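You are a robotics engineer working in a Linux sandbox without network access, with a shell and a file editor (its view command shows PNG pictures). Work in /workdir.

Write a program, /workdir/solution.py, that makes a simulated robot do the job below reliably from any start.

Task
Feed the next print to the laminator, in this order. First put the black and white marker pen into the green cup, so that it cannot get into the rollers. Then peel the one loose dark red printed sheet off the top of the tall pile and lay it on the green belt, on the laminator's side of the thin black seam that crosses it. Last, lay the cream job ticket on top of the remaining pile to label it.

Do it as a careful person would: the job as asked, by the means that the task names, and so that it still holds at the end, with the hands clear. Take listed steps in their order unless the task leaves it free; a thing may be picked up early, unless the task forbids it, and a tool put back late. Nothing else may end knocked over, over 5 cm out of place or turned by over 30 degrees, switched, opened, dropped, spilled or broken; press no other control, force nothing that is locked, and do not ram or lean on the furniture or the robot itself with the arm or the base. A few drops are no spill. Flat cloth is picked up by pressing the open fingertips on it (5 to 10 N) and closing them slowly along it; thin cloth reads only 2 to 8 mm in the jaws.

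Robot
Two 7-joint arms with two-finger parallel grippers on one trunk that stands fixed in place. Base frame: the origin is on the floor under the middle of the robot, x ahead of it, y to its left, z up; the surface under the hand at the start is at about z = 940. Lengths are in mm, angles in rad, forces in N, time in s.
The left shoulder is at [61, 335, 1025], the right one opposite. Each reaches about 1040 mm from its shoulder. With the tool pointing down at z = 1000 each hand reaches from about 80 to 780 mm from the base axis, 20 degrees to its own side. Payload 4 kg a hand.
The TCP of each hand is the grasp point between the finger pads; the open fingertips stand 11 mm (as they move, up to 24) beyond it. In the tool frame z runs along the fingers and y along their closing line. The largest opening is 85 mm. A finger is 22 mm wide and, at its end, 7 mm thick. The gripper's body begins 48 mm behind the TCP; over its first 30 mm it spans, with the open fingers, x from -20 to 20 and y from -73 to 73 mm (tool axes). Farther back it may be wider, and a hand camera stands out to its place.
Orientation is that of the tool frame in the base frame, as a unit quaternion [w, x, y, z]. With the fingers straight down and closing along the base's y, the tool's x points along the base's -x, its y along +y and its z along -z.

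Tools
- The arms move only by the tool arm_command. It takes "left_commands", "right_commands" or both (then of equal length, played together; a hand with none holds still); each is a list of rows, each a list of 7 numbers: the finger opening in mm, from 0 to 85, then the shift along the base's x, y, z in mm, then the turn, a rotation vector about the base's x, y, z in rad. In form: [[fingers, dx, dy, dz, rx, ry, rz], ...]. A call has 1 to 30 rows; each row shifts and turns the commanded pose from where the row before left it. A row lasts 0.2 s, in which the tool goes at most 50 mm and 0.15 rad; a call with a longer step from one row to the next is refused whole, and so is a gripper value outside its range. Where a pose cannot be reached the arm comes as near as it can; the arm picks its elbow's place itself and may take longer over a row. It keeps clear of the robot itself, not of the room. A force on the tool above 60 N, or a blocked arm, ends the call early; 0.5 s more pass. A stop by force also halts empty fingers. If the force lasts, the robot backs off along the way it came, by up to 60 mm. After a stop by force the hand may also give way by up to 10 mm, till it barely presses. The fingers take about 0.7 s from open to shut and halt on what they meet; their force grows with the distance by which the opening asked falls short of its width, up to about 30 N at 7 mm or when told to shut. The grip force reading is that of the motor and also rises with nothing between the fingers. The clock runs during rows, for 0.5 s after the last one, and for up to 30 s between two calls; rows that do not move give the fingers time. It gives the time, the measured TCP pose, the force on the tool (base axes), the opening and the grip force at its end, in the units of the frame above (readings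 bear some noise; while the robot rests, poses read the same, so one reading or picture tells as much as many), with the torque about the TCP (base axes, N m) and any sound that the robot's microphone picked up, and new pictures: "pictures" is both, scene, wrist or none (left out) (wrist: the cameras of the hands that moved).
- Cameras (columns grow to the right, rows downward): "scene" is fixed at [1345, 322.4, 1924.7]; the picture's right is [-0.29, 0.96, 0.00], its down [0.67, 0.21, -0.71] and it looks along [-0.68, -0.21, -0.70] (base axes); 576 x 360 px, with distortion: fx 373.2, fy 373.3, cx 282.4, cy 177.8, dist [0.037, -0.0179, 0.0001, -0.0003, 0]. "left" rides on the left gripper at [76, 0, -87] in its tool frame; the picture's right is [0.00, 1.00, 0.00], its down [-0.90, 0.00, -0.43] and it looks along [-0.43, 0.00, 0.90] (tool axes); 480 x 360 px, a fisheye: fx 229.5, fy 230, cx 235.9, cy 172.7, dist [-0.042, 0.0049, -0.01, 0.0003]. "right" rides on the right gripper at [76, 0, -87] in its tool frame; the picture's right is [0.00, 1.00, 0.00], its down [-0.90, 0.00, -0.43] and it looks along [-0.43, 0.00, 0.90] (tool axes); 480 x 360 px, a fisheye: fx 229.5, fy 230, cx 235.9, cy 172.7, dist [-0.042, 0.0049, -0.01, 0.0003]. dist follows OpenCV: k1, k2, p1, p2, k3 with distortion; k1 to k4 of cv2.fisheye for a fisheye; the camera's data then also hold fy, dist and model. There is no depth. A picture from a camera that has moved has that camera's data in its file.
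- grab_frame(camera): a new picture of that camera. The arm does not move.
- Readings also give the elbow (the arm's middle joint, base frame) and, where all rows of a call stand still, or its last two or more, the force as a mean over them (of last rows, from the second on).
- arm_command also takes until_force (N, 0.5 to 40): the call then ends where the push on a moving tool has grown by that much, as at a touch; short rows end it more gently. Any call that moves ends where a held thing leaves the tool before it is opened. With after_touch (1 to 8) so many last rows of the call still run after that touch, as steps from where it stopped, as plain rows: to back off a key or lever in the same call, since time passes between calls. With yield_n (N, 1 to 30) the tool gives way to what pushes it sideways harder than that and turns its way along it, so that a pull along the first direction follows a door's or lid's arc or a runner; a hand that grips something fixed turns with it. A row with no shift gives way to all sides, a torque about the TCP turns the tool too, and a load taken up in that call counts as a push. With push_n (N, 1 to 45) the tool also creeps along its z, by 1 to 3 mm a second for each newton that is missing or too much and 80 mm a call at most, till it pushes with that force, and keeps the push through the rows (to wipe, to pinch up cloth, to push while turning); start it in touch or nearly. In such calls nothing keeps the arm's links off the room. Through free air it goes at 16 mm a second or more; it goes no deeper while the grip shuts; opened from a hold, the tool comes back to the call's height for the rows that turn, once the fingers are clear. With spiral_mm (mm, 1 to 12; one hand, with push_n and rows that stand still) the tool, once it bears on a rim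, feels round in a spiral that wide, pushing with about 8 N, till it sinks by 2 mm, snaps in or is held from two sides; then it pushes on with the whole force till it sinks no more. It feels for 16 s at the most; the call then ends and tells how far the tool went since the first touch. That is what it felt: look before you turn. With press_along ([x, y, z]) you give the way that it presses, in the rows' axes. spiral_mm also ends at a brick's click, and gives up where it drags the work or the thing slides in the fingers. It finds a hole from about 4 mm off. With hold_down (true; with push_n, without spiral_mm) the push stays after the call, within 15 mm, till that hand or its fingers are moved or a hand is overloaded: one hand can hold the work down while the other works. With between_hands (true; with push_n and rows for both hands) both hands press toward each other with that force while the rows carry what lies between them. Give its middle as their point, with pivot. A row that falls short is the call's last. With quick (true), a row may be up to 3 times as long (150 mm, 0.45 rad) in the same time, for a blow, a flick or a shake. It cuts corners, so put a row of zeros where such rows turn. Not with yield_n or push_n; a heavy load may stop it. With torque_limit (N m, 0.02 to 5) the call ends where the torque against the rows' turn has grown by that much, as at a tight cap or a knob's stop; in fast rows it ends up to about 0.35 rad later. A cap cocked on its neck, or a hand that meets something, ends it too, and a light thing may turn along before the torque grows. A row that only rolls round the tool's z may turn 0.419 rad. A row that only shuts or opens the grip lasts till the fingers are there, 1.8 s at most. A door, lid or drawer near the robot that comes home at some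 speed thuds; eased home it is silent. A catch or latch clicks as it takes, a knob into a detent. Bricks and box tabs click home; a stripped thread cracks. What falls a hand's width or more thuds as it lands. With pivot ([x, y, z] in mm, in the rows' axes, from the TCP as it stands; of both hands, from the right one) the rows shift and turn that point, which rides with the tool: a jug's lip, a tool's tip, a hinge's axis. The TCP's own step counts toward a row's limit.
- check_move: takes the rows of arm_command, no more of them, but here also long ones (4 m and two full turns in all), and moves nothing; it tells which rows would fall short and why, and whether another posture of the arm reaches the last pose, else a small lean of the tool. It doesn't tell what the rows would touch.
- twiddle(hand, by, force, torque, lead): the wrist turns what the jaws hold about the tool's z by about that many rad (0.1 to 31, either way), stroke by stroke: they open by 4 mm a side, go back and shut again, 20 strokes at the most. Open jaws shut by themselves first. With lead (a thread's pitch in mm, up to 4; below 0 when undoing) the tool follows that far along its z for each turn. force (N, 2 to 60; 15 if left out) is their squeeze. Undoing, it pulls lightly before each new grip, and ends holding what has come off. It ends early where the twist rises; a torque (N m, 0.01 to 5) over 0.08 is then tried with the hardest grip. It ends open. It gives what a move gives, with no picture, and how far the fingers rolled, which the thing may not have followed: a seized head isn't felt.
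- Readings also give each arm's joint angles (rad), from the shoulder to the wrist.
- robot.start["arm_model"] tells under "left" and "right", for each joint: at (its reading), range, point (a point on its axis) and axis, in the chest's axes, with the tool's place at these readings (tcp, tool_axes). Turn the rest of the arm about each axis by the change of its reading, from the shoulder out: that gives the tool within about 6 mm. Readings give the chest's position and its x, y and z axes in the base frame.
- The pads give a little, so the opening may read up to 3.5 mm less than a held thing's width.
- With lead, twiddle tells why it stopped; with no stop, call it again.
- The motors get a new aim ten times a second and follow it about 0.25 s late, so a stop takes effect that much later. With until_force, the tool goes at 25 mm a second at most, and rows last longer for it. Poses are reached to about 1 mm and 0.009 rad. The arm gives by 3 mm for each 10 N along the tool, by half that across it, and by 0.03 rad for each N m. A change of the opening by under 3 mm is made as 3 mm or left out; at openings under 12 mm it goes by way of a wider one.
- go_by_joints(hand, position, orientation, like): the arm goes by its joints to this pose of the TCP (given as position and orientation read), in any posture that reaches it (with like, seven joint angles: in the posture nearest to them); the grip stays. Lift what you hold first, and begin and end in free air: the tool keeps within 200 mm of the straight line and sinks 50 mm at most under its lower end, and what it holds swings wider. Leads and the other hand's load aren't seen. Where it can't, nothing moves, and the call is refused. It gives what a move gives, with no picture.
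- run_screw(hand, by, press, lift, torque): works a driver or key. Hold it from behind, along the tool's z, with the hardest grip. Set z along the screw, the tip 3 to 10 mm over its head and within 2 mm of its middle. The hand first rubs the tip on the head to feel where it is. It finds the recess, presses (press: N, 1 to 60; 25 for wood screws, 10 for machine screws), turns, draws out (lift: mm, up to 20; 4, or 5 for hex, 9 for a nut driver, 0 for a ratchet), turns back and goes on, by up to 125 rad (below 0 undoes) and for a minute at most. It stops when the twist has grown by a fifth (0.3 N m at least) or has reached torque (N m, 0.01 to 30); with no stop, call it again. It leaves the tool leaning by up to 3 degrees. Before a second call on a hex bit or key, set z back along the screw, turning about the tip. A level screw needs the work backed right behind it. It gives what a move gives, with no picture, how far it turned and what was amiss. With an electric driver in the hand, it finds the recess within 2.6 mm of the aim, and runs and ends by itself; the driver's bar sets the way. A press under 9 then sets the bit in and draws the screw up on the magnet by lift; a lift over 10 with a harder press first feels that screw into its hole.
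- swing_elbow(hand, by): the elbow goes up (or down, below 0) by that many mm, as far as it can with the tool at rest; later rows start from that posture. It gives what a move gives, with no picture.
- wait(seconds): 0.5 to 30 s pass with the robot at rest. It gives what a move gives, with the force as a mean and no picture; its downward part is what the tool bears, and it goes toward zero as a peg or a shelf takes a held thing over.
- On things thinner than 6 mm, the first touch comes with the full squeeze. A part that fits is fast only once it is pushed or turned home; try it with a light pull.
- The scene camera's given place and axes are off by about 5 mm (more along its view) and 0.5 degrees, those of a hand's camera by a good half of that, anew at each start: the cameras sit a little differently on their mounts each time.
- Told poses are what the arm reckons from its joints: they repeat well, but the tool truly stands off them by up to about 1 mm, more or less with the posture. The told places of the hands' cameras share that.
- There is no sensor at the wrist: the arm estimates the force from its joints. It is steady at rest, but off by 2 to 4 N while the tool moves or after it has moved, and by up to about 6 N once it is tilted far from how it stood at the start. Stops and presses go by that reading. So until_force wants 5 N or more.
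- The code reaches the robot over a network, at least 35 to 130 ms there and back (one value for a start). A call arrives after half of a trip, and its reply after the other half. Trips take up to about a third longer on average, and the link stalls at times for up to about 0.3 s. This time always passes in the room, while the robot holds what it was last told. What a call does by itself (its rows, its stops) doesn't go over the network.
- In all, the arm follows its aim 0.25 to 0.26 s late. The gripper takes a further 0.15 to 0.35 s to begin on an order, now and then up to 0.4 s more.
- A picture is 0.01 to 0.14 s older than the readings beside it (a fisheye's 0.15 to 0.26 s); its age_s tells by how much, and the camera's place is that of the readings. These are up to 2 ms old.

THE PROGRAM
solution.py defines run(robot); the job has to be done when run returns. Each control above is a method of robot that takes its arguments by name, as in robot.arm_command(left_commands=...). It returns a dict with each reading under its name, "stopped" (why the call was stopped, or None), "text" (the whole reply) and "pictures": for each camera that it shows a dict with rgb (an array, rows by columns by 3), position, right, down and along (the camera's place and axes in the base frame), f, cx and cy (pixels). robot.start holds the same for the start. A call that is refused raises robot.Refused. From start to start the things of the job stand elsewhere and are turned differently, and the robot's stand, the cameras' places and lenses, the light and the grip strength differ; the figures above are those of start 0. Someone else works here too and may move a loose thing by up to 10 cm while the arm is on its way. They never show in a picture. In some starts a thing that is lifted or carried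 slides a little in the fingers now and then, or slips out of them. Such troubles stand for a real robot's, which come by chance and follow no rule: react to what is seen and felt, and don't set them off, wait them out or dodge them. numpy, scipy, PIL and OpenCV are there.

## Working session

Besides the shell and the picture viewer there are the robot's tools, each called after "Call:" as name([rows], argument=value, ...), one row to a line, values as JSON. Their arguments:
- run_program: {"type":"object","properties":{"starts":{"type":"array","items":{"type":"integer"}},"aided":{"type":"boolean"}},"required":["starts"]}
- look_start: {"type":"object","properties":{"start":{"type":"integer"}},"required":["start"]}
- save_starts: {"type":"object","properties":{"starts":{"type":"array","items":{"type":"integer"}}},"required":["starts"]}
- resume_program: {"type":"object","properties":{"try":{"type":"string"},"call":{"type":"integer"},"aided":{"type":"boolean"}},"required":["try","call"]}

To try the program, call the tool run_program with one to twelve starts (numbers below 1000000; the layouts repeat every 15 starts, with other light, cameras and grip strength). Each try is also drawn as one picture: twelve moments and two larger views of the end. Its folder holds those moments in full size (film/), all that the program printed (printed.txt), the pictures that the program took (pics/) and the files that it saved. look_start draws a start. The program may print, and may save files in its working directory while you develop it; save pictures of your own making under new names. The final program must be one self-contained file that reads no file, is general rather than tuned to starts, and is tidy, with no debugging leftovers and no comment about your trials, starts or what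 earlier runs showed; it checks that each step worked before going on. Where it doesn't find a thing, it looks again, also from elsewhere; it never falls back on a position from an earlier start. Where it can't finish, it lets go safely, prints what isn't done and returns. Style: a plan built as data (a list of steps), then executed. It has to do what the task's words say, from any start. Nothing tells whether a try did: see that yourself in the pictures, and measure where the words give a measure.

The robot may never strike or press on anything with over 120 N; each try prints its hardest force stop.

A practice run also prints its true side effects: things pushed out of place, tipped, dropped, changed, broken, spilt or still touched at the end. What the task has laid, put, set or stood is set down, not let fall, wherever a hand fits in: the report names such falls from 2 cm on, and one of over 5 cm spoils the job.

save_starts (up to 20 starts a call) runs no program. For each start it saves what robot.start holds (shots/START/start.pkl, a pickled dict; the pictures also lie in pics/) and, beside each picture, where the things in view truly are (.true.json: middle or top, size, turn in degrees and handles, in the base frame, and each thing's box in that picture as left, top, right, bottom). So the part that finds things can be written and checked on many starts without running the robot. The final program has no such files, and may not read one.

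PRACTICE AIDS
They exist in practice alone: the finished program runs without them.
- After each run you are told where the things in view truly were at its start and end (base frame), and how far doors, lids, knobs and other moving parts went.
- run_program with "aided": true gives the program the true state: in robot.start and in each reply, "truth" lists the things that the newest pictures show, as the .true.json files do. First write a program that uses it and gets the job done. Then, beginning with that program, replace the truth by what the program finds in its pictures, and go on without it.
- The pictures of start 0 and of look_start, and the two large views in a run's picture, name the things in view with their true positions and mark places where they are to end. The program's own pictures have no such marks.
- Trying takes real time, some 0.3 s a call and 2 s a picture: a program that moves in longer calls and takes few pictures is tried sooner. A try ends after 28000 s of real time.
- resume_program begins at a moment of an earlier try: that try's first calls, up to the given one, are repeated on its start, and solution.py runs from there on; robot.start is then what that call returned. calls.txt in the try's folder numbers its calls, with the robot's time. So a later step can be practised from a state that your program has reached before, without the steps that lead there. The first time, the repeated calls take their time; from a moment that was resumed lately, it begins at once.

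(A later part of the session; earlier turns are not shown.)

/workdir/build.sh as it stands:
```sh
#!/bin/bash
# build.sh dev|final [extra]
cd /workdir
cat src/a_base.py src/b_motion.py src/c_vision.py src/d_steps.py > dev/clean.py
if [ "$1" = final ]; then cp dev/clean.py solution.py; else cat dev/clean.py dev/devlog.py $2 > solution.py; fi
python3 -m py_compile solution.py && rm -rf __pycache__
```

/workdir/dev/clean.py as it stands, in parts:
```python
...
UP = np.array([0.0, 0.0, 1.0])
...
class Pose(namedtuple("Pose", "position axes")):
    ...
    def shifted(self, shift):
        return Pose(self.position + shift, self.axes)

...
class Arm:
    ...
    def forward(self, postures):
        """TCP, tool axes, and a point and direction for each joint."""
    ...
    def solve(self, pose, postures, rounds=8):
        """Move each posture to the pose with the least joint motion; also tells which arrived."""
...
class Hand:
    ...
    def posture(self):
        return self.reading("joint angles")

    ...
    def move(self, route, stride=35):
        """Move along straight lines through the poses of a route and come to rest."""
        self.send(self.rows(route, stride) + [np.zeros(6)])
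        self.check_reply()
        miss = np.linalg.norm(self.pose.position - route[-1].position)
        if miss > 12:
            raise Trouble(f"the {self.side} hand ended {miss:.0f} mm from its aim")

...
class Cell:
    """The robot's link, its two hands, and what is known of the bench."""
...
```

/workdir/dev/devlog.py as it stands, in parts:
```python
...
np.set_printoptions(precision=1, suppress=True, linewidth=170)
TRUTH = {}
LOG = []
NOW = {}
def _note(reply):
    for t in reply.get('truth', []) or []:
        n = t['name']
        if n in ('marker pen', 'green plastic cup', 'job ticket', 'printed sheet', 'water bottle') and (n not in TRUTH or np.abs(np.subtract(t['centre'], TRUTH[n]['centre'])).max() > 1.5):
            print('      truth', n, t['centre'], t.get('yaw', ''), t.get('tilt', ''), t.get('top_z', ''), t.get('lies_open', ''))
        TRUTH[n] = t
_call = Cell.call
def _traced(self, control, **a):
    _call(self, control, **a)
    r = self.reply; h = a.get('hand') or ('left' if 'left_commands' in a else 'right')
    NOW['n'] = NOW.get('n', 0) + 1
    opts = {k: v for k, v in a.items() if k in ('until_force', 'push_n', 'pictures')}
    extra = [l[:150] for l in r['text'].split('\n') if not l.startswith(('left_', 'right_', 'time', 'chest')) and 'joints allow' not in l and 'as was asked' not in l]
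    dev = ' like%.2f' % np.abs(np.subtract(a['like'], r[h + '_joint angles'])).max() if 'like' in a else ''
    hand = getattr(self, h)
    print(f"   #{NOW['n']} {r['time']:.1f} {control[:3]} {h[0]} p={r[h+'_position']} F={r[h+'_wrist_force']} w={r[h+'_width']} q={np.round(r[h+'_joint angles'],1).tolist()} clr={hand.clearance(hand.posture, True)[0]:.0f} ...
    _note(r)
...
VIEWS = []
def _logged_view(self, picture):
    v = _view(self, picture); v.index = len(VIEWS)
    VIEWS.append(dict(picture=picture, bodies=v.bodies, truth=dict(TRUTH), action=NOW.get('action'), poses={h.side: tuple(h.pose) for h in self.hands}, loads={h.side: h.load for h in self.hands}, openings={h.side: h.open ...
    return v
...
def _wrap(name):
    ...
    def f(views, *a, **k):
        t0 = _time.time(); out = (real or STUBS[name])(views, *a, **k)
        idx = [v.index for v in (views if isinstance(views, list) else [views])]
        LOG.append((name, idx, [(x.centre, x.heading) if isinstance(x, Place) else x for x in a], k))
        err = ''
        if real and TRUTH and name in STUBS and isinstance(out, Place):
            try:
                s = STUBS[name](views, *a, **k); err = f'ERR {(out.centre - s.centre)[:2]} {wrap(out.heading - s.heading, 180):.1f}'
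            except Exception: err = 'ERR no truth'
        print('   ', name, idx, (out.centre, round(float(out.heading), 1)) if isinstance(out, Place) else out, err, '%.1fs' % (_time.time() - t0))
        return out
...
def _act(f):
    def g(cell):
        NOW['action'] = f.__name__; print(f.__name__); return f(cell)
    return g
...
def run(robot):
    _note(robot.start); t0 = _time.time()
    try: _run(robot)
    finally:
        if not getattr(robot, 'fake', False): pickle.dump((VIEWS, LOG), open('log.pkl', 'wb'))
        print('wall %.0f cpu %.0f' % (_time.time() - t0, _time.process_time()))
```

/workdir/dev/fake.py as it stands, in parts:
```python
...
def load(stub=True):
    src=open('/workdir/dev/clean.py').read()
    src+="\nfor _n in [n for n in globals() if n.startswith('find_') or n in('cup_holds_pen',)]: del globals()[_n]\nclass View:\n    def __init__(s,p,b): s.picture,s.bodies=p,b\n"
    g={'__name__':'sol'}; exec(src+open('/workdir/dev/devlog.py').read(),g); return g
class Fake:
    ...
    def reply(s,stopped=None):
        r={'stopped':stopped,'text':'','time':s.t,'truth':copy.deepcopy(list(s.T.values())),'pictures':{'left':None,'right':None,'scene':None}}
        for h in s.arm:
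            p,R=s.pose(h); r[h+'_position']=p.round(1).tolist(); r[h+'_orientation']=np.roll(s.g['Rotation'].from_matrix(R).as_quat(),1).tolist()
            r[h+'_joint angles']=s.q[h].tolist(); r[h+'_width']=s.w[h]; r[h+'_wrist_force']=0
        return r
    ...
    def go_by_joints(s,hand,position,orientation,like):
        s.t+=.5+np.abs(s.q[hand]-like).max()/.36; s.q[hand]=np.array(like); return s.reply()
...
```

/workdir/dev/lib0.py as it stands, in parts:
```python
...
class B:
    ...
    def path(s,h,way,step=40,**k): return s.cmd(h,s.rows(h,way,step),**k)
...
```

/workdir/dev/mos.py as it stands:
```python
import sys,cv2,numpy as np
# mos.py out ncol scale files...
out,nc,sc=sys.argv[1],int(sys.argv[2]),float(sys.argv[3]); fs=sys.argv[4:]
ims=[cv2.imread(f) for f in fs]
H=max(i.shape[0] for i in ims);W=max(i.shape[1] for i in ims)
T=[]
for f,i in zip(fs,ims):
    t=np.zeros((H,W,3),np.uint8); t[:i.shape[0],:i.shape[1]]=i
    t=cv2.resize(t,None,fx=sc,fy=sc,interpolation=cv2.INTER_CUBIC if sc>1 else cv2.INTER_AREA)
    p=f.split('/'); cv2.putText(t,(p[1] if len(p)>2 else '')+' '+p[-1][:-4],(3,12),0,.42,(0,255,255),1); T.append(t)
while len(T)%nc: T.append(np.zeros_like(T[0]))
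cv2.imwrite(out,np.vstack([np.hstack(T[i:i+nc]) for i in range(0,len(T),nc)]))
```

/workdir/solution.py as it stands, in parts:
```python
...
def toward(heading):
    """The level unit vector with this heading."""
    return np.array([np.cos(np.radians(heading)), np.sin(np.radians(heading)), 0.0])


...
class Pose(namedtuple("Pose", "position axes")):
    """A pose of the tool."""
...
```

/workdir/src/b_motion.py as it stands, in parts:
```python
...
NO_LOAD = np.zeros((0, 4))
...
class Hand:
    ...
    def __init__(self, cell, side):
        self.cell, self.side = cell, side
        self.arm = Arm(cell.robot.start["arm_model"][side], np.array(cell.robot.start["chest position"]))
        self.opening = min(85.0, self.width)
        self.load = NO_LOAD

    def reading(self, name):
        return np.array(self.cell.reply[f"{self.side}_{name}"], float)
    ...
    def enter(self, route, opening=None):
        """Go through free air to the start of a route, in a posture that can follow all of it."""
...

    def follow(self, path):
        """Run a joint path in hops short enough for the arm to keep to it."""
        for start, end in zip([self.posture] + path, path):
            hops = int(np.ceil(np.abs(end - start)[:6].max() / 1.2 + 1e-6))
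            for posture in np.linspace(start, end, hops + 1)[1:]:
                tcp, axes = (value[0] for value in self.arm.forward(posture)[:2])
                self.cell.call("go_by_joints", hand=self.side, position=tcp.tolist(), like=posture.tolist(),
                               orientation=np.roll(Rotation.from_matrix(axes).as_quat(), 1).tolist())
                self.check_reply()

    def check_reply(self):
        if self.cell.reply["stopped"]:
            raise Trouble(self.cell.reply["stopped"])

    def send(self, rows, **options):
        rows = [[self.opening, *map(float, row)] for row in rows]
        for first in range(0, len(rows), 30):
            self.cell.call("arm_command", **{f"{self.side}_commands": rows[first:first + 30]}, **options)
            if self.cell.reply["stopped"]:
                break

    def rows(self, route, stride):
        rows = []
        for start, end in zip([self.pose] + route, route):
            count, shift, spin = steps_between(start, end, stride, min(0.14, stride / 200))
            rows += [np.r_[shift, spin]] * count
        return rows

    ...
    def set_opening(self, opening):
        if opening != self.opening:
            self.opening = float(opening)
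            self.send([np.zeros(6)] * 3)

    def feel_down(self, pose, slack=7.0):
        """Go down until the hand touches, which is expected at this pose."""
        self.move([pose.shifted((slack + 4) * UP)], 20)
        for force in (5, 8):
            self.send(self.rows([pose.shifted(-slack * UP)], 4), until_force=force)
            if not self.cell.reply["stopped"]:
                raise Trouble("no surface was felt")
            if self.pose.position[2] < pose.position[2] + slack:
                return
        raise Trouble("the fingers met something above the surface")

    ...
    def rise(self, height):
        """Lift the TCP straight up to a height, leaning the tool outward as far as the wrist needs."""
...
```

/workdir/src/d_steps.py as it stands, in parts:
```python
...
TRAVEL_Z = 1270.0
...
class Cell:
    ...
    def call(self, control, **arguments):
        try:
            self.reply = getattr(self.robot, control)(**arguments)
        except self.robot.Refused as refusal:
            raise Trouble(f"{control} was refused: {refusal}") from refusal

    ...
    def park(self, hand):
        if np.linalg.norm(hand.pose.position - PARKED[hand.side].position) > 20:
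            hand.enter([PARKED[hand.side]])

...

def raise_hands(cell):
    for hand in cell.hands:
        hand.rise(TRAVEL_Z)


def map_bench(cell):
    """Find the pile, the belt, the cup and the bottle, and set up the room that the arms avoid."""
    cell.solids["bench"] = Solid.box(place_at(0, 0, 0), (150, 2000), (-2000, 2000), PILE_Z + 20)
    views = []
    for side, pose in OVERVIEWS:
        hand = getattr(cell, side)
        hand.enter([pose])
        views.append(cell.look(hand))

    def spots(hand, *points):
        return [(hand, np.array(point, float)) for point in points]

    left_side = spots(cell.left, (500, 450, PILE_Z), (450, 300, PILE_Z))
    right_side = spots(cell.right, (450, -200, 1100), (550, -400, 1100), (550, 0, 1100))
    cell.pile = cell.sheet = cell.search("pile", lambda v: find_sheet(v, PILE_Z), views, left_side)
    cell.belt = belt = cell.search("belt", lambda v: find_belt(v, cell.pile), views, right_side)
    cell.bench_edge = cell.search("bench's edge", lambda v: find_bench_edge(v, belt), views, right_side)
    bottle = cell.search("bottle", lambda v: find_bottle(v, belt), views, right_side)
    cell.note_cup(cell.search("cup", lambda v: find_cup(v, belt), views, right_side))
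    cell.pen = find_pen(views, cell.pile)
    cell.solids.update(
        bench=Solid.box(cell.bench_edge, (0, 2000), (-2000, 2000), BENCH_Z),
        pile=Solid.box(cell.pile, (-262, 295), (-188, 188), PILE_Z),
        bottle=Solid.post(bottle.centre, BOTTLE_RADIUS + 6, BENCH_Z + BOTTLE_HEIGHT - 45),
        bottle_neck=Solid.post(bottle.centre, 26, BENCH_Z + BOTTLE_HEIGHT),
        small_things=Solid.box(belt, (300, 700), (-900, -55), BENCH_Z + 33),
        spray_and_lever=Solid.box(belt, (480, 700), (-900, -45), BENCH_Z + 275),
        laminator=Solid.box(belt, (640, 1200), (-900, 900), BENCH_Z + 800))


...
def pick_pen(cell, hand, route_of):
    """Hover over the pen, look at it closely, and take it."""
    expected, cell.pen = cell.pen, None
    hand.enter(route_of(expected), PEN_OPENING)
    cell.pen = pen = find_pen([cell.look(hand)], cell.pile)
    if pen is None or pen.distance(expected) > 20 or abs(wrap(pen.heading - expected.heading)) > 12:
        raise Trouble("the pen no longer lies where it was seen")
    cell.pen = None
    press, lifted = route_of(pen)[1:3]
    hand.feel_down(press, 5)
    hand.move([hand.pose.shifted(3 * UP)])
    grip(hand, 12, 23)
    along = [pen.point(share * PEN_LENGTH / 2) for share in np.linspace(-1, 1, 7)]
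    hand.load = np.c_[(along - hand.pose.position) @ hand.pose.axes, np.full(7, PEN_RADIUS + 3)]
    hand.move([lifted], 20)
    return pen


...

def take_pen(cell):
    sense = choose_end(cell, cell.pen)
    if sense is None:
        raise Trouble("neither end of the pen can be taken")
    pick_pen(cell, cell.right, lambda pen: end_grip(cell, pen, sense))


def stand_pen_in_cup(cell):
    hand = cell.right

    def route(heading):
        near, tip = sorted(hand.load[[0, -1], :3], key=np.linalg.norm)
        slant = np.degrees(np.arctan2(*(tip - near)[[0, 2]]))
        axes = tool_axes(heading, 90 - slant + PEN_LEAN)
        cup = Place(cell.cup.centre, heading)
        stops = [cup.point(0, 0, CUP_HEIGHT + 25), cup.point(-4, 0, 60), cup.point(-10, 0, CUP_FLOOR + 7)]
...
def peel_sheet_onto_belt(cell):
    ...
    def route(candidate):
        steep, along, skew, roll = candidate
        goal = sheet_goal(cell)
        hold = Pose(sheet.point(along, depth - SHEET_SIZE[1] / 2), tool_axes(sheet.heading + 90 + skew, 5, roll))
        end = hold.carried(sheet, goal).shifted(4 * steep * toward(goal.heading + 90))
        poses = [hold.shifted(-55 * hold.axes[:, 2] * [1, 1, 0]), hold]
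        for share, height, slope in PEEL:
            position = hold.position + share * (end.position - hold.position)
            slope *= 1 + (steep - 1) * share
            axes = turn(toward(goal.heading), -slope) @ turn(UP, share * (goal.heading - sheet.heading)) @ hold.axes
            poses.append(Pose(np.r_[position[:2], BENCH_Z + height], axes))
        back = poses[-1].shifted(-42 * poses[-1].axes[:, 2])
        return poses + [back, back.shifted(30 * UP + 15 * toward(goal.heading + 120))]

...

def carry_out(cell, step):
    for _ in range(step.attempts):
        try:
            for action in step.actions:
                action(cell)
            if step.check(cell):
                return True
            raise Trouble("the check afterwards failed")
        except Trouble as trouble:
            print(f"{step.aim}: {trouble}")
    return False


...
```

```bash
cd /workdir && ls runs/006_start12 runs/006_start2; cat > dev/rep.py <<'EOF'
import sys; sys.path.insert(0,'dev')
from fake import *
g=load()
for st,q,pen in ((2,[0.3, 0.1, -0.4, 2.2, -0.7, -0.1, 0.7],(485,32,-140)),(9,[-0.1, 0.2, -0.8, 2.2, 1.8, 0.1, -1.7],(539,-19,33))):
    f=Fake(g,st,pen=pen); cell=g['Cell'](f)
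    with contextlib.redirect_stdout(io.StringIO()):
        g['_note'](f.start); g['raise_hands'](cell); g['map_bench'](cell); g['take_pen'](cell)
    arm=f.arm['right']; f.q['right']=arm.solve(cell.right.pose,np.array(q),20)[0][0]; cell.reply=f.reply()
    gj=f.go_by_joints
    def go(hand,position,orientation,like):
        a=f.q[hand]; P=arm.forward(np.linspace(a,like,21))[0]; d=P[-1]-P[0]; t=np.clip((P-P[0])@d/(d@d),0,1)
        print('hop',a.round(2).tolist(),np.round(like,2).tolist(),P[0],P[-1],'dev %.0f sink %.0f'%(np.linalg.norm(P-P[0]-t[:,None]*d,axis=1).max(),min(P[0,2],P[-1,2])-P[:,2].min()),file=sys.stderr)
        return gj(hand,position,orientation,like)
    f.go_by_joints=go
    with contextlib.redirect_stdout(io.StringIO()): g['stand_pen_in_cup'](cell)
EOF
OMP_NUM_THREADS=1 python3 dev/rep.py; grep -n "refused" -B1 runs/006_start9/printed.txt | cut -c1-200 | head
```

```text
runs/006_start12:
calls.txt
film
film.png
pics
printed.txt
solution.py

runs/006_start2:
calls.txt
film
film.png
pics
printed.txt
solution.py
73-stand_pen_in_cup
74:put the marker pen into the cup: go_by_joints was refused: it found no way there; nothing movedhop [0.34, 0.08, -0.39, 2.24, -0.72, -0.06, 0.73] [-0.06, 0.1, -0.69, 1.79, -1.6, -0.61, 0.32] [ 437.7   -8.  1032.9] [ 628.9 -150.8 1262.7] dev 48 sink 0
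hop [-0.06, 0.1, -0.69, 1.79, -1.6, -0.61, 0.32] [-0.46, 0.11, -0.99, 1.35, -2.48, -1.16, -0.09] [ 628.9 -150.8 1262.7] [ 576.  -253.5 1278.9] dev 37 sink 0
hop [-0.46, 0.11, -0.99, 1.35, -2.48, -1.16, -0.09] [-0.56, 0.23, -1.15, 1.21, -2.81, -1.33, -0.23] [ 576.  -253.5 1278.9] [ 537.  -186.4 1245. ] dev 8 sink 0
hop [-0.18, 0.17, -0.84, 2.19, 1.87, 0.14, -1.83] [0.02, 0.24, -0.23, 1.59, 2.28, -0.54, -0.99] [ 487.1  -52.8 1033.1] [ 643.1  -69.7 1195.3] dev 30 sink 0
hop [0.02, 0.24, -0.23, 1.59, 2.28, -0.54, -0.99] [0.23, 0.3, 0.39, 0.99, 2.7, -1.22, -0.15] [ 643.1  -69.7 1195.3] [ 675.7 -261.5 1281.5] dev 22 sink 0
hop [0.23, 0.3, 0.39, 0.99, 2.7, -1.22, -0.15] [0.34, 0.44, 0.56, 0.81, 2.82, -1.44, 0.15] [ 675.7 -261.5 1281.5] [ 677.3 -280.3 1245. ] dev 2 sink 0
```

```bash
cd /workdir && cat > dev/x1.py <<'EOF'

def run(robot):
    cell = Cell(robot); h = cell.right; h.opening = 0.0; q0 = h.posture; p0 = h.pose
    print('q0', q0.round(2).tolist())
    def go(q, like=True):
        tcp, axes = (v[0] for v in h.arm.forward(q)[:2])
        a = dict(hand='right', position=tcp.tolist(), orientation=np.roll(Rotation.from_matrix(axes).as_quat(), 1).tolist())
        if like: a['like'] = list(map(float, q))
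        try:
            cell.reply = robot.go_by_joints(**a); print('ok', np.round(q, 2).tolist(), like, '->', h.posture.round(2).tolist(), cell.reply['time']); return True
        except robot.Refused as e:
            print('REF', np.round(q, 2).tolist(), tcp, like, e); return False
    h1 = np.array([-0.06, 0.1, -0.69, 1.79, -1.6, -0.61, 0.32]); h3 = np.array([-0.56, 0.23, -1.15, 1.21, -2.81, -1.33, -0.23])
    up = q0 + [0, -0.1, 0, -0.4, 0, 0.6, 0]
    for q, like in ((h1, True), (h3, True), (up, True), (h3, False)):
        if go(q, like):
            if not go(q0): h.move([p0])
    h.move([p0.shifted(60 * UP)])
    print(h.posture.round(2).tolist())
    go(h1); go(h3)
EOF
cat dev/clean.py dev/x1.py > solution.py
```

```text
(no output)
```

Call:
resume_program(try="runs/006_start2", call=37)

```text
start 2: the program ran to its end; ended at 87 s after 8 calls; force stops 0; side effects: marker is still touched; picture: runs/007_start2/film.png
truly, at the start (base frame, mm): marker pen middle [668.0, 98.0, 949.0], turned -61.0 degrees; green plastic cup middle [528.0, -189.0, 1015.0], turned -85.0 degrees; printed sheet middle [576.0, 448.0, 1161.0], its own corners [[321.0, 640.0, 1161.0], [311.0, 270.0, 1160.0], [831.0, 255.0, 1160.0], [841.0, 625.0, 1161.0]], 100% lying open; feed belt top [710.0, 59.0, 940.0], turned -90.0 degrees; job ticket middle [300.0, -230.0, 940.0], its own corners [[232.0, -170.0, 940.0], [221.0, -274.0, 940.0], [368.0, -290.0, 940.0], [379.0, -186.0, 940.0]], 100% lying open; top print stack top [576.0, 448.0, 1160.0], turned -90.0 degrees; bottle cap middle [495.0, -335.0, 1168.0], turned -90.0 degrees; water bottle middle [495.0, -335.0, 1056.0], turned -90.0 degrees; stack of printed sheets middle [606.0, 444.0, 1113.0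], turned -90.0 degrees; stack of printed sheets middle [609.0, 443.0, 1081.0], turned -90.0 degrees; stack of printed sheets middle [578.0, 448.0, 1144.0], turned -91.0 degrees; waste paper pad middle [582.0, 382.0, 953.0], turned -90.0 degrees; stack of printed sheets middle [608.0, 444.0, 1049.0], turned -90.0 degrees; waste paper pad middle [572.0, 406.0, 966.0], turned -91.0 degrees; stack of printed sheets middle [606.0, 443.0, 1017.0], turned -90.0 degrees; stack of printed sheets middle [604.0, 444.0, 986.0], turned -90.0 degrees
truly, at the end (base frame, mm): marker pen middle [485.0, 33.0, 1076.0], turned -139.0 degrees; green plastic cup middle [528.0, -189.0, 1015.0], turned -85.0 degrees; printed sheet middle [576.0, 448.0, 1161.0], its own corners [[321.0, 640.0, 1161.0], [311.0, 270.0, 1160.0], [831.0, 255.0, 1160.0], [841.0, 625.0, 1161.0]], 100% lying open; feed belt top [710.0, 59.0, 940.0], turned -90.0 degrees; job ticket middle [300.0, -230.0, 940.0], its own corners [[232.0, -170.0, 940.0], [221.0, -274.0, 940.0], [368.0, -290.0, 940.0], [379.0, -186.0, 940.0]], 100% lying open; top print stack top [576.0, 448.0, 1160.0], turned -90.0 degrees; water bottle middle [495.0, -335.0, 1056.0], turned -90.0 degrees; bottle cap middle [495.0, -335.0, 1168.0], turned -90.0 degrees; stack of printed sheets middle [578.0, 448.0, 1144.0], turned -91.0 degrees; stack of printed sheets middle [606.0, 444.0, 1113.0], turned -90.0 degrees; paper slip middle [259.0, 388.0, 940.0], its own corners [[254.0, 408.0, 940.0], [254.0, 368.0, 940.0], [265.0, 368.0, 940.0], [265.0, 408.0, 940.0]], 100% lying open; sponge middle [750.0, -240.0, 956.0]; stack of printed sheets middle [609.0, 443.0, 1081.0], turned -90.0 degrees; waste paper pad middle [582.0, 382.0, 953.0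], turned -90.0 degrees; stack of printed sheets middle [608.0, 444.0, 1049.0], turned -90.0 degrees
truly, parts that move: conveyor belt slides from -3 (shut) to 3 (open) mm: 0 at the start, 0 to 0 on the way, 0 at the end
q0 [0.34, 0.08, -0.39, 2.24, -0.66, -0.06, 0.66]
REF [-0.06, 0.1, -0.69, 1.79, -1.6, -0.61, 0.32] [ 629.7448469  -150.02565259 1262.6119981 ] True it found no way there; nothing moved
REF [-0.56, 0.23, -1.15, 1.21, -2.81, -1.33, -0.23] [ 536.83959007 -184.47012951 1248.20080408] True it found no way there; nothing moved
ok [0.34, -0.02, -0.39, 1.84, -0.66, 0.54, 0.66] True -> [0.32, -0.02, -0.4, 1.84, -0.65, 0.54, 0.65] 81.9
ok [0.34, 0.08, -0.39, 2.24, -0.66, -0.06, 0.66] True -> [0.34, 0.08, -0.38, 2.24, -0.61, -0.07, 0.61] 84.3
REF [-0.56, 0.23, -1.15, 1.21, -2.81, -1.33, -0.23] [ 536.83959007 -184.47012951 1248.20080408] False it found no way there; nothing moved
[1.2, -0.05, 0.48, 2.13, 0.14, 0.19, -0.13]
REF [-0.06, 0.1, -0.69, 1.79, -1.6, -0.61, 0.32] [ 629.7448469  -150.02565259 1262.6119981 ] True it found no way there; nothing moved
REF [-0.56, 0.23, -1.15, 1.21, -2.81, -1.33, -0.23] [ 536.83959007 -184.47012951 1248.20080408] True it found no way there; nothing moved
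```

```bash
cd /workdir && cat > dev/x1.py <<'EOF'

def run(robot):
    np.set_printoptions(precision=2, suppress=True, linewidth=200)
    cell = Cell(robot); h = cell.right; h.opening = 0.0; q0 = h.posture; p0 = h.pose
    def go(q, like=True):
        tcp, axes = (v[0] for v in h.arm.forward(q)[:2])
        a = dict(hand='right', position=tcp.tolist(), orientation=np.roll(Rotation.from_matrix(axes).as_quat(), 1).tolist())
        if like: a['like'] = list(map(float, q))
        try:
            cell.reply = robot.go_by_joints(**a); print('ok', q, tcp.round(), axes[:, 2], np.array(a['orientation']), '%.2f' % np.abs(h.posture - q).max()); return True
        except robot.Refused as e:
            print('REF', q, tcp.round(), axes[:, 2], np.array(a['orientation'])); return False
    h1 = np.array([-0.06, 0.1, -0.69, 1.79, -1.6, -0.61, 0.32]); h3 = np.array([-0.56, 0.23, -1.15, 1.21, -2.81, -1.33, -0.23])
    for s in (0.75, 0.5, 0.25):
        if go(q0 + s * (h1 - q0)): break
    for s in (0.5, 0.75, 1.0): go(q0 + s * (h1 - q0))
    for s in (0.25, 0.5, 0.75, 1.0): go(h1 + s * (h3 - h1))
EOF
cat dev/clean.py dev/x1.py > solution.py
```

```text
(no output)
```

Call:
resume_program(try="runs/006_start2", call=37)

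```text
start 2: the program ran to its end; ended at 93 s after 9 calls; force stops 0; side effects: marker is still touched; picture: runs/008_start2/film.png
truly, at the start (base frame, mm): marker pen middle [668.0, 98.0, 949.0], turned -61.0 degrees; green plastic cup middle [528.0, -189.0, 1015.0], turned -85.0 degrees; printed sheet middle [576.0, 448.0, 1161.0], its own corners [[321.0, 640.0, 1161.0], [311.0, 270.0, 1160.0], [831.0, 255.0, 1160.0], [841.0, 625.0, 1161.0]], 100% lying open; feed belt top [710.0, 59.0, 940.0], turned -90.0 degrees; job ticket middle [300.0, -230.0, 940.0], its own corners [[232.0, -170.0, 940.0], [221.0, -274.0, 940.0], [368.0, -290.0, 940.0], [379.0, -186.0, 940.0]], 100% lying open; top print stack top [576.0, 448.0, 1160.0], turned -90.0 degrees; bottle cap middle [495.0, -335.0, 1168.0], turned -90.0 degrees; water bottle middle [495.0, -335.0, 1056.0], turned -90.0 degrees; stack of printed sheets middle [606.0, 444.0, 1113.0], turned -90.0 degrees; stack of printed sheets middle [609.0, 443.0, 1081.0], turned -90.0 degrees; stack of printed sheets middle [578.0, 448.0, 1144.0], turned -91.0 degrees; waste paper pad middle [582.0, 382.0, 953.0], turned -90.0 degrees; stack of printed sheets middle [608.0, 444.0, 1049.0], turned -90.0 degrees; waste paper pad middle [572.0, 406.0, 966.0], turned -91.0 degrees; stack of printed sheets middle [606.0, 443.0, 1017.0], turned -90.0 degrees; stack of printed sheets middle [604.0, 444.0, 986.0], turned -90.0 degrees
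truly, at the end (base frame, mm): marker pen middle [542.0, -183.0, 1184.0], turned 19.0 degrees; green plastic cup middle [528.0, -189.0, 1015.0], turned -85.0 degrees; printed sheet middle [576.0, 448.0, 1161.0], its own corners [[321.0, 640.0, 1161.0], [311.0, 270.0, 1160.0], [831.0, 255.0, 1160.0], [841.0, 625.0, 1161.0]], 100% lying open; feed belt top [710.0, 59.0, 940.0], turned -90.0 degrees; job ticket middle [300.0, -230.0, 940.0], its own corners [[232.0, -170.0, 940.0], [221.0, -274.0, 940.0], [368.0, -290.0, 940.0], [379.0, -186.0, 940.0]], 100% lying open; top print stack top [576.0, 448.0, 1160.0], turned -90.0 degrees; bottle cap middle [495.0, -335.0, 1168.0], turned -90.0 degrees; water bottle middle [495.0, -335.0, 1056.0], turned -90.0 degrees; stack of printed sheets middle [578.0, 448.0, 1144.0], turned -91.0 degrees; sponge middle [750.0, -240.0, 956.0]; stack of printed sheets middle [606.0, 444.0, 1113.0], turned -90.0 degrees; paper slip middle [259.0, 388.0, 940.0], its own corners [[254.0, 408.0, 940.0], [254.0, 368.0, 940.0], [265.0, 368.0, 940.0], [265.0, 408.0, 940.0]], 100% lying open; stack of printed sheets middle [609.0, 443.0, 1081.0], turned -90.0 degrees; speed knob middle [286.0, 616.0, 950.0], turned to 0.0 degrees (shut -135.0, open 135.0); spray bottle trigger middle [943.0, -314.0, 1165.0], turned to -0.0 degrees (shut 0.0, open 20.0); stack of printed sheets middle [608.0, 444.0, 1049.0], turned -90.0 degrees
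truly, parts that move: speed knob turns from -135 (shut) to 135 (open) degrees: 0 at the start, 0 to 0 on the way, 0 at the end; conveyor belt slides from -3 (shut) to 3 (open) mm: 0 at the start, 0 to 0 on the way, 0 at the end; spray bottle trigger turns from 0 (shut) to 20 (open) degrees: -0 at the start, -0 to -0 on the way, -0 at the end
REF [ 0.04  0.1  -0.61  1.9  -1.36 -0.47  0.41] [ 609.  -95. 1229.] [ 0.94  0.18 -0.29] [-0.29  0.76 -0.26  0.52]
ok [ 0.14  0.09 -0.54  2.01 -1.13 -0.33  0.49] [ 568.  -45. 1176.] [ 0.87  0.34 -0.36] [-0.25  0.82 -0.07  0.51] 0.10
ok [ 0.14  0.09 -0.54  2.01 -1.13 -0.33  0.49] [ 568.  -45. 1176.] [ 0.87  0.34 -0.36] [-0.25  0.82 -0.07  0.51] 0.10
ok [ 0.04  0.1  -0.61  1.9  -1.36 -0.47  0.41] [ 609.  -95. 1229.] [ 0.94  0.18 -0.29] [-0.29  0.76 -0.26  0.52] 0.05
ok [-0.06  0.1  -0.69  1.79 -1.6  -0.61  0.32] [ 630. -150. 1263.] [ 0.96  0.01 -0.29] [-0.33  0.68 -0.44  0.5 ] 0.02
ok [-0.18  0.13 -0.8   1.65 -1.9  -0.79  0.18] [ 635. -202. 1265.] [ 0.9  -0.14 -0.41] [ 0.36 -0.54  0.64 -0.41] 0.03
ok [-0.31  0.17 -0.92  1.5  -2.21 -0.97  0.04] [ 618. -227. 1250.] [ 0.79 -0.18 -0.59] [ 0.35 -0.4   0.8  -0.29] 0.05
ok [-0.43  0.2  -1.03  1.35 -2.51 -1.15 -0.09] [ 584. -219. 1238.] [ 0.64 -0.07 -0.77] [ 0.32 -0.26  0.9  -0.13] 0.02
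ok [-0.56  0.23 -1.15  1.21 -2.81 -1.33 -0.23] [ 537. -184. 1248.] [ 0.47  0.14 -0.87] [ 0.25 -0.14  0.96  0.04] 0.01
```

```bash
cd /workdir && python3 dev/mos.py /tmp/m.png 4 1 $(ls runs/006_start0/pics/*.png | grep -v /000_)
```

```text
(no output)
```

View /tmp/m.png

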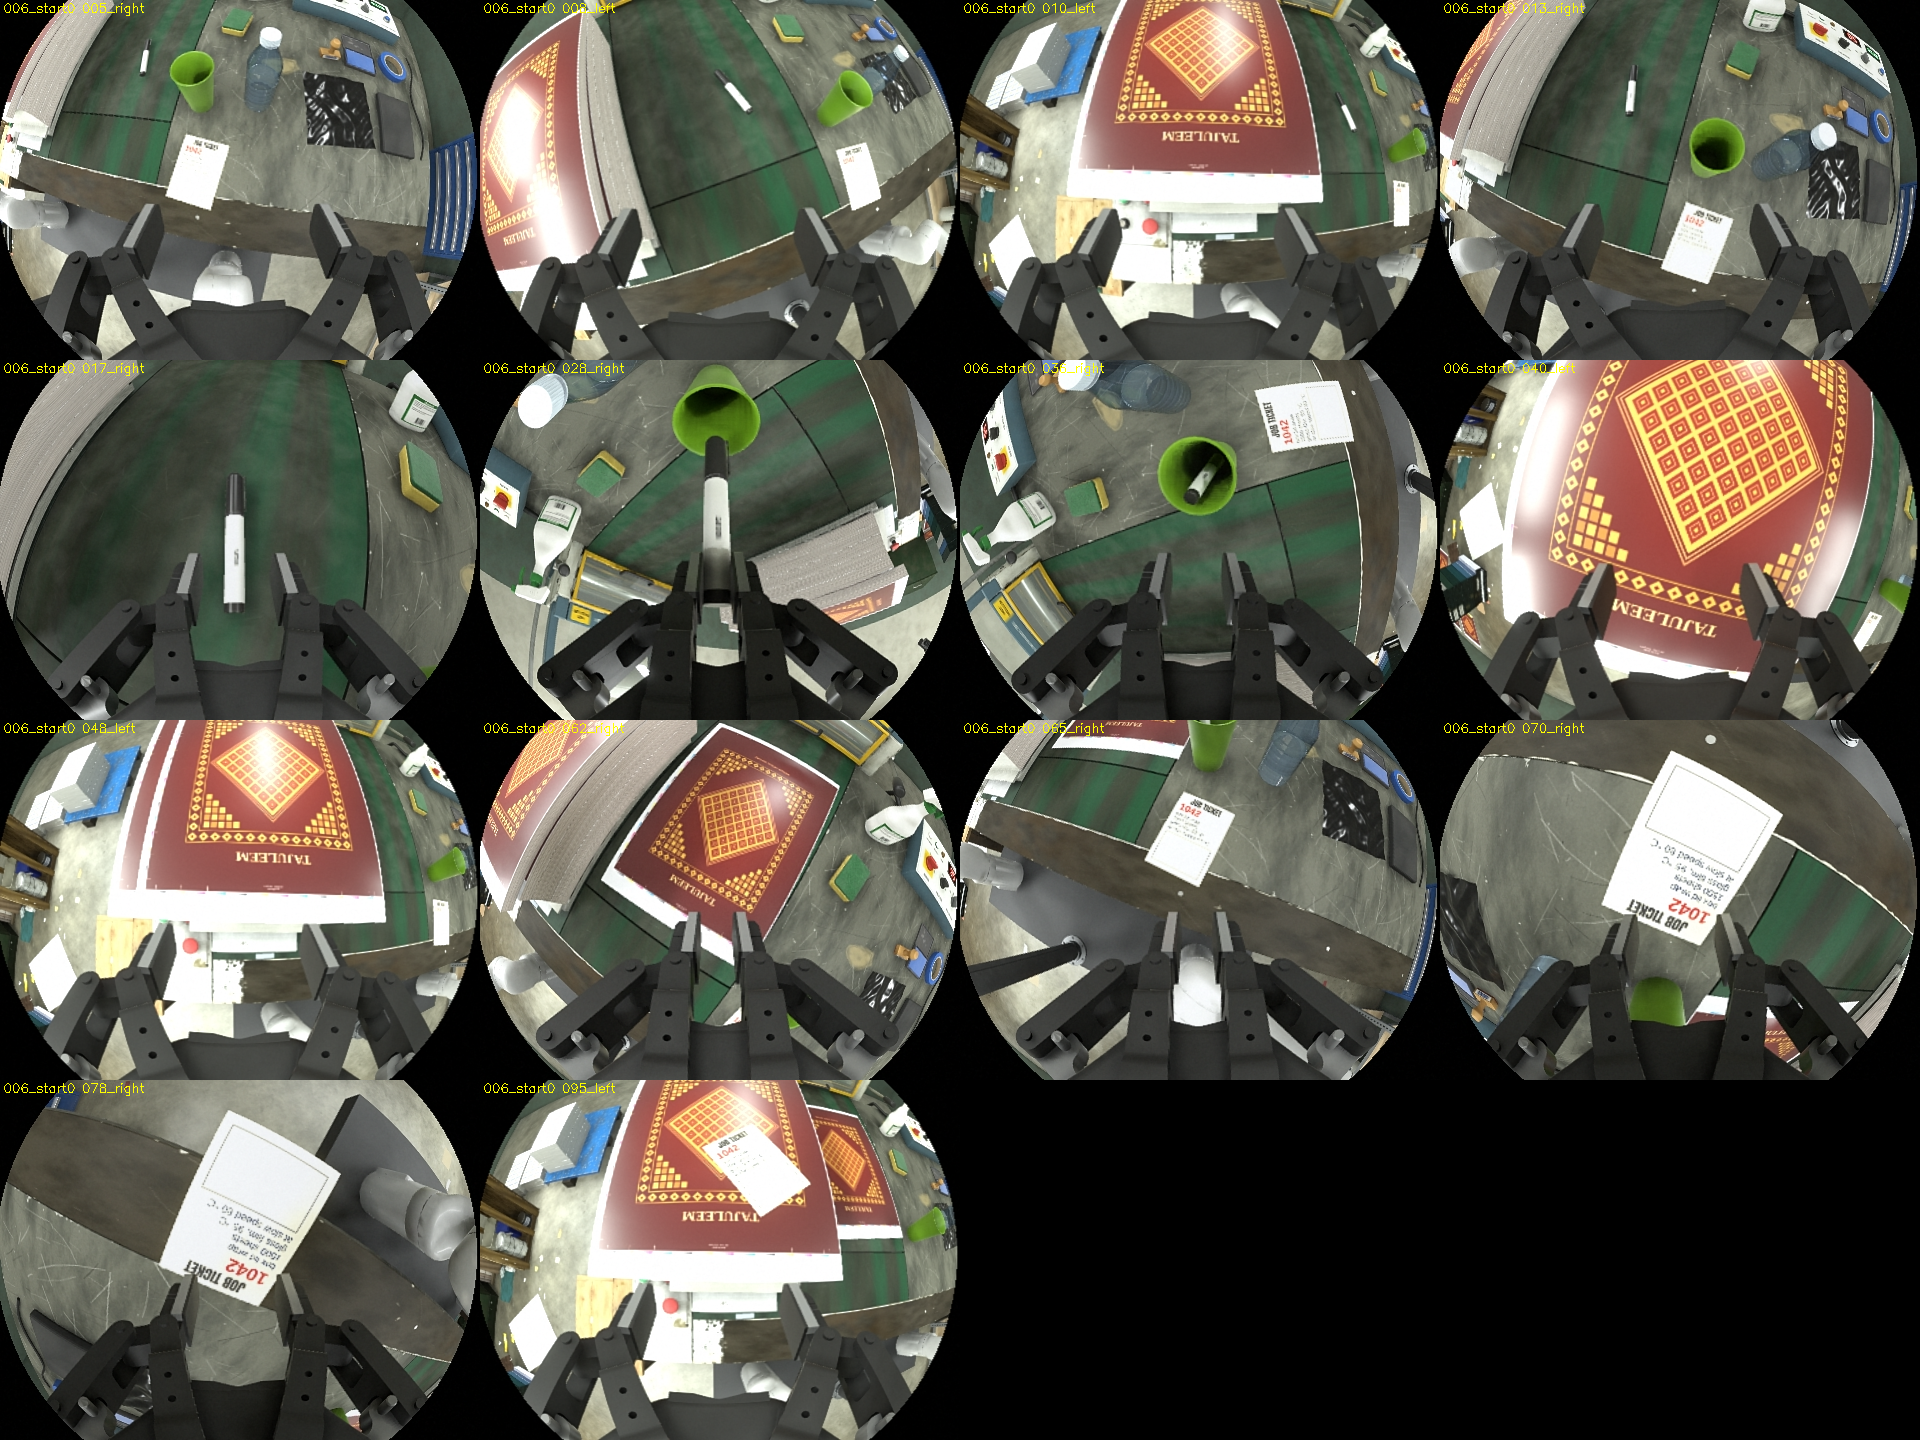

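```bash
cd /workdir && python3 - <<'EOF'
s=open('src/b_motion.py').read()
a=s.index('    def follow(self, path):'); b=s.index('    def check_reply')
s=s[:a]+'''    def follow(self, path):
        """Run a joint path in hops short enough for the arm to keep to it."""
        for start, end in zip([self.posture] + path, path):
            hops = int(np.ceil(np.abs(end - start)[:6].max() / 1.2 + 1e-6))
            for posture in np.linspace(start, end, hops + 1)[1:]:
                self.hop(posture, 3)

    def hop(self, posture, splits):
        """Go to a posture by the joints; a hop that is refused is halved, and in the end made in a line."""
        pose = Pose(*(value[0] for value in self.arm.forward(posture)[:2]))
        try:
            self.cell.call("go_by_joints", hand=self.side, position=pose.position.tolist(), like=posture.tolist(),
                           orientation=np.roll(Rotation.from_matrix(pose.axes).as_quat(), 1).tolist())
        except Trouble:
            if not splits:
                return self.move([pose])
            self.hop((self.posture + posture) / 2, splits - 1)
            self.hop(posture, splits - 1)
        return self.check_reply()

'''+s[b:]
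s=s.replace("self.rows([pose.shifted(-slack * UP)], 4)","self.rows([pose.shifted(-(slack + 8) * UP)], 4)")
s=s.replace("        self.load = NO_LOAD\n\n    def reading","        self.load, self.way_back = NO_LOAD, None\n\n    def reading")
open('src/b_motion.py','w').write(s)

s=open('src/d_steps.py').read()
s=s.replace("    hand.move([lifted], 20)\n    return pen","    hand.way_back = [lifted, hand.pose]\n    hand.move([lifted], 20)\n    return pen")
s=s.replace('''def carry_out(cell, step):''','''def free_hands(cell):
    for hand in cell.hands:
        if hand.opening == 0 and hand.width > 0.6 and hand.way_back:
            hand.enter(hand.way_back)
            hand.send(hand.rows(hand.way_back[1:], 8), until_force=5)
        hand.load, hand.way_back = NO_LOAD, None
        hand.set_opening(max(hand.opening, 30))
        hand.rise(min(hand.pose.position[2] + 60, TRAVEL_Z))
        cell.park(hand)


def carry_out(cell, step):''')
s=s.replace('''            print(f"{step.aim}: {trouble}")
''','''            print(f"{step.aim}: {trouble}")
            free_hands(cell)
''')
s=s.replace(".shifted(4 * steep * toward(goal.heading + 90))",".shifted(9 * steep * toward(goal.heading + 90))")
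open('src/d_steps.py','w').write(s)

s=open('dev/devlog.py').read()
s=s.replace("TRUTH = {}\n","TRUTH = {}\nTRACE = []\n_print = print\ndef trace(*a):\n    (_print(*a) if NOW.get('fake') else TRACE.append(' '.join(map(str, a))))\ndef print(*a):\n    _print(*a, '@%d' % NOW.get('n', 0)); TRACE.append(' '.join(map(str, a)))\n")
s=s.replace("print('      truth'","trace('      truth'").replace('print(f"   #','trace(f"   #').replace("print('   ', name","trace('   ', name").replace("print(f.__name__)","trace(f.__name__)")
s=s.replace("    _call(self, control, **a)\n","    try: _call(self, control, **a)\n    except Trouble as e:\n        trace('   REFUSED', e, np.round(a.get('like', []), 2).tolist()); raise\n")
s=s.replace("    _note(robot.start); t0","    NOW['fake'] = getattr(robot, 'fake', False); _note(robot.start); t0")
s=s.replace("VIEWS.append(dict(picture=picture,","VIEWS.append(dict(position=picture and picture['position'], call=NOW.get('n'),")
s=s.replace("pickle.dump((VIEWS, LOG), open('log.pkl', 'wb'))","\n            import json; json.dump((VIEWS, LOG), open('log.json', 'w'), default=lambda x: np.round(x, 3).tolist())\n            open('trace.txt', 'w').write('\\n'.join(TRACE) + '\\n')")
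open('dev/devlog.py','w').write(s)
EOF
cat > dev/x1.py <<'EOF'
def run(robot):
    import pickle, json
    pickle.dump([1], open('a.pkl', 'wb')); json.dump([1]*100000, open('a.json', 'w')); open('a.txt', 'w').write('x')
    print({k: (type(v).__name__) for k, v in robot.start['pictures']['left'].items()})
EOF
./build.sh dev; OMP_NUM_THREADS=1 python3 dev/fake.py 9 12; cp dev/x1.py solution.py
```

```text
start 9  t=133 minclr=18 joints=17 lay the printed sheet on the belt: the check afterwards failed @66 | Not done: lay the printed sheet on the belt; lay the job ticket on the pile @69 | wall 5 cpu 5 @69
start 12  t=155 minclr=12 joints=17 wall 5 cpu 11 @76
```

Call:
resume_program(try="runs/006_start2", call=3)

```text
start 2: the program crashed; ended at 9 s after 0 calls; force stops 0; side effects: none; picture: runs/009_start2/film.png
truly, at the start (base frame, mm): marker pen middle [668.0, 98.0, 949.0], turned -61.0 degrees; green plastic cup middle [528.0, -189.0, 1015.0], turned -85.0 degrees; printed sheet middle [576.0, 448.0, 1161.0], its own corners [[321.0, 640.0, 1161.0], [311.0, 270.0, 1160.0], [831.0, 255.0, 1160.0], [841.0, 625.0, 1161.0]], 100% lying open; feed belt top [710.0, 59.0, 940.0], turned -90.0 degrees; job ticket middle [300.0, -230.0, 940.0], its own corners [[232.0, -170.0, 940.0], [221.0, -274.0, 940.0], [368.0, -290.0, 940.0], [379.0, -186.0, 940.0]], 100% lying open; top print stack top [576.0, 448.0, 1160.0], turned -90.0 degrees; bottle cap middle [495.0, -335.0, 1168.0], turned -90.0 degrees; water bottle middle [495.0, -335.0, 1056.0], turned -90.0 degrees; stack of printed sheets middle [606.0, 444.0, 1113.0], turned -90.0 degrees; stack of printed sheets middle [609.0, 443.0, 1081.0], turned -90.0 degrees; stack of printed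 sheets middle [578.0, 448.0, 1144.0], turned -91.0 degrees; waste paper pad middle [582.0, 382.0, 953.0], turned -90.0 degrees; stack of printed sheets middle [608.0, 444.0, 1049.0], turned -90.0 degrees; waste paper pad middle [572.0, 406.0, 966.0], turned -91.0 degrees; stack of printed sheets middle [606.0, 443.0, 1017.0], turned -90.0 degrees; stack of printed sheets middle [604.0, 444.0, 986.0], turned -90.0 degrees
truly, at the end (base frame, mm): marker pen middle [668.0, 98.0, 949.0], turned -61.0 degrees; green plastic cup middle [528.0, -189.0, 1015.0], turned -85.0 degrees; printed sheet middle [576.0, 448.0, 1161.0], its own corners [[321.0, 640.0, 1161.0], [311.0, 270.0, 1160.0], [831.0, 255.0, 1160.0], [841.0, 625.0, 1161.0]], 100% lying open; feed belt top [710.0, 59.0, 940.0], turned -90.0 degrees; job ticket middle [300.0, -230.0, 940.0], its own corners [[232.0, -170.0, 940.0], [221.0, -274.0, 940.0], [368.0, -290.0, 940.0], [379.0, -186.0, 940.0]], 100% lying open; top print stack top [576.0, 448.0, 1160.0], turned -90.0 degrees; stack of printed sheets middle [578.0, 448.0, 1144.0], turned -91.0 degrees; stack of printed sheets middle [606.0, 444.0, 1113.0], turned -90.0 degrees; bottle cap middle [495.0, -335.0, 1168.0], turned -90.0 degrees; stack of printed sheets middle [609.0, 443.0, 1081.0], turned -90.0 degrees; stack of printed sheets middle [608.0, 444.0, 1049.0], turned -90.0 degrees; stack of printed sheets middle [606.0, 443.0, 1017.0], turned -90.0 degrees; waste paper pad middle [582.0, 382.0, 953.0], turned -90.0 degrees; waste paper pad middle [572.0, 406.0, 966.0], turned -91.0 degrees; stack of printed sheets middle [604.0, 444.0, 986.0], turned -90.0 degrees; water bottle middle [495.0, -335.0, 1056.0], turned -90.0 degrees
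Traceback (most recent call last):
  File "solution.py", line 4, in run
    print({k: (type(v).__name__) for k, v in robot.start['pictures']['left'].items()})
                                             ~~~~~~~~~~~~~~~~~~~~~~~^^^^^^^^
KeyError: 'left'
```

```bash
cd /workdir && ls -la runs/009_start2 | head -20; ./build.sh dev
```

```text
total 1528
drwxr-xr-x  3 agent agent    4096 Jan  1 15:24 .
drwxr-xr-x 14 agent agent    4096 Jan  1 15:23 ..
-rw-r--r--  1 agent agent  300000 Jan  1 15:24 a.json
-rw-r--r--  1 agent agent      17 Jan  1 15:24 a.pkl
-rw-r--r--  1 agent agent       1 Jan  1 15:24 a.txt
-rw-r--r--  1 agent agent      60 Jan  1  1970 calls.txt
drwxr-xr-x  2 agent agent    4096 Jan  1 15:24 film
-rw-r--r--  1 agent agent 1227907 Jan  1  1970 film.png
-rw-r--r--  1 agent agent     470 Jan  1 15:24 printed.txt
-rw-r--r--  1 agent agent     244 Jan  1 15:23 solution.py
```

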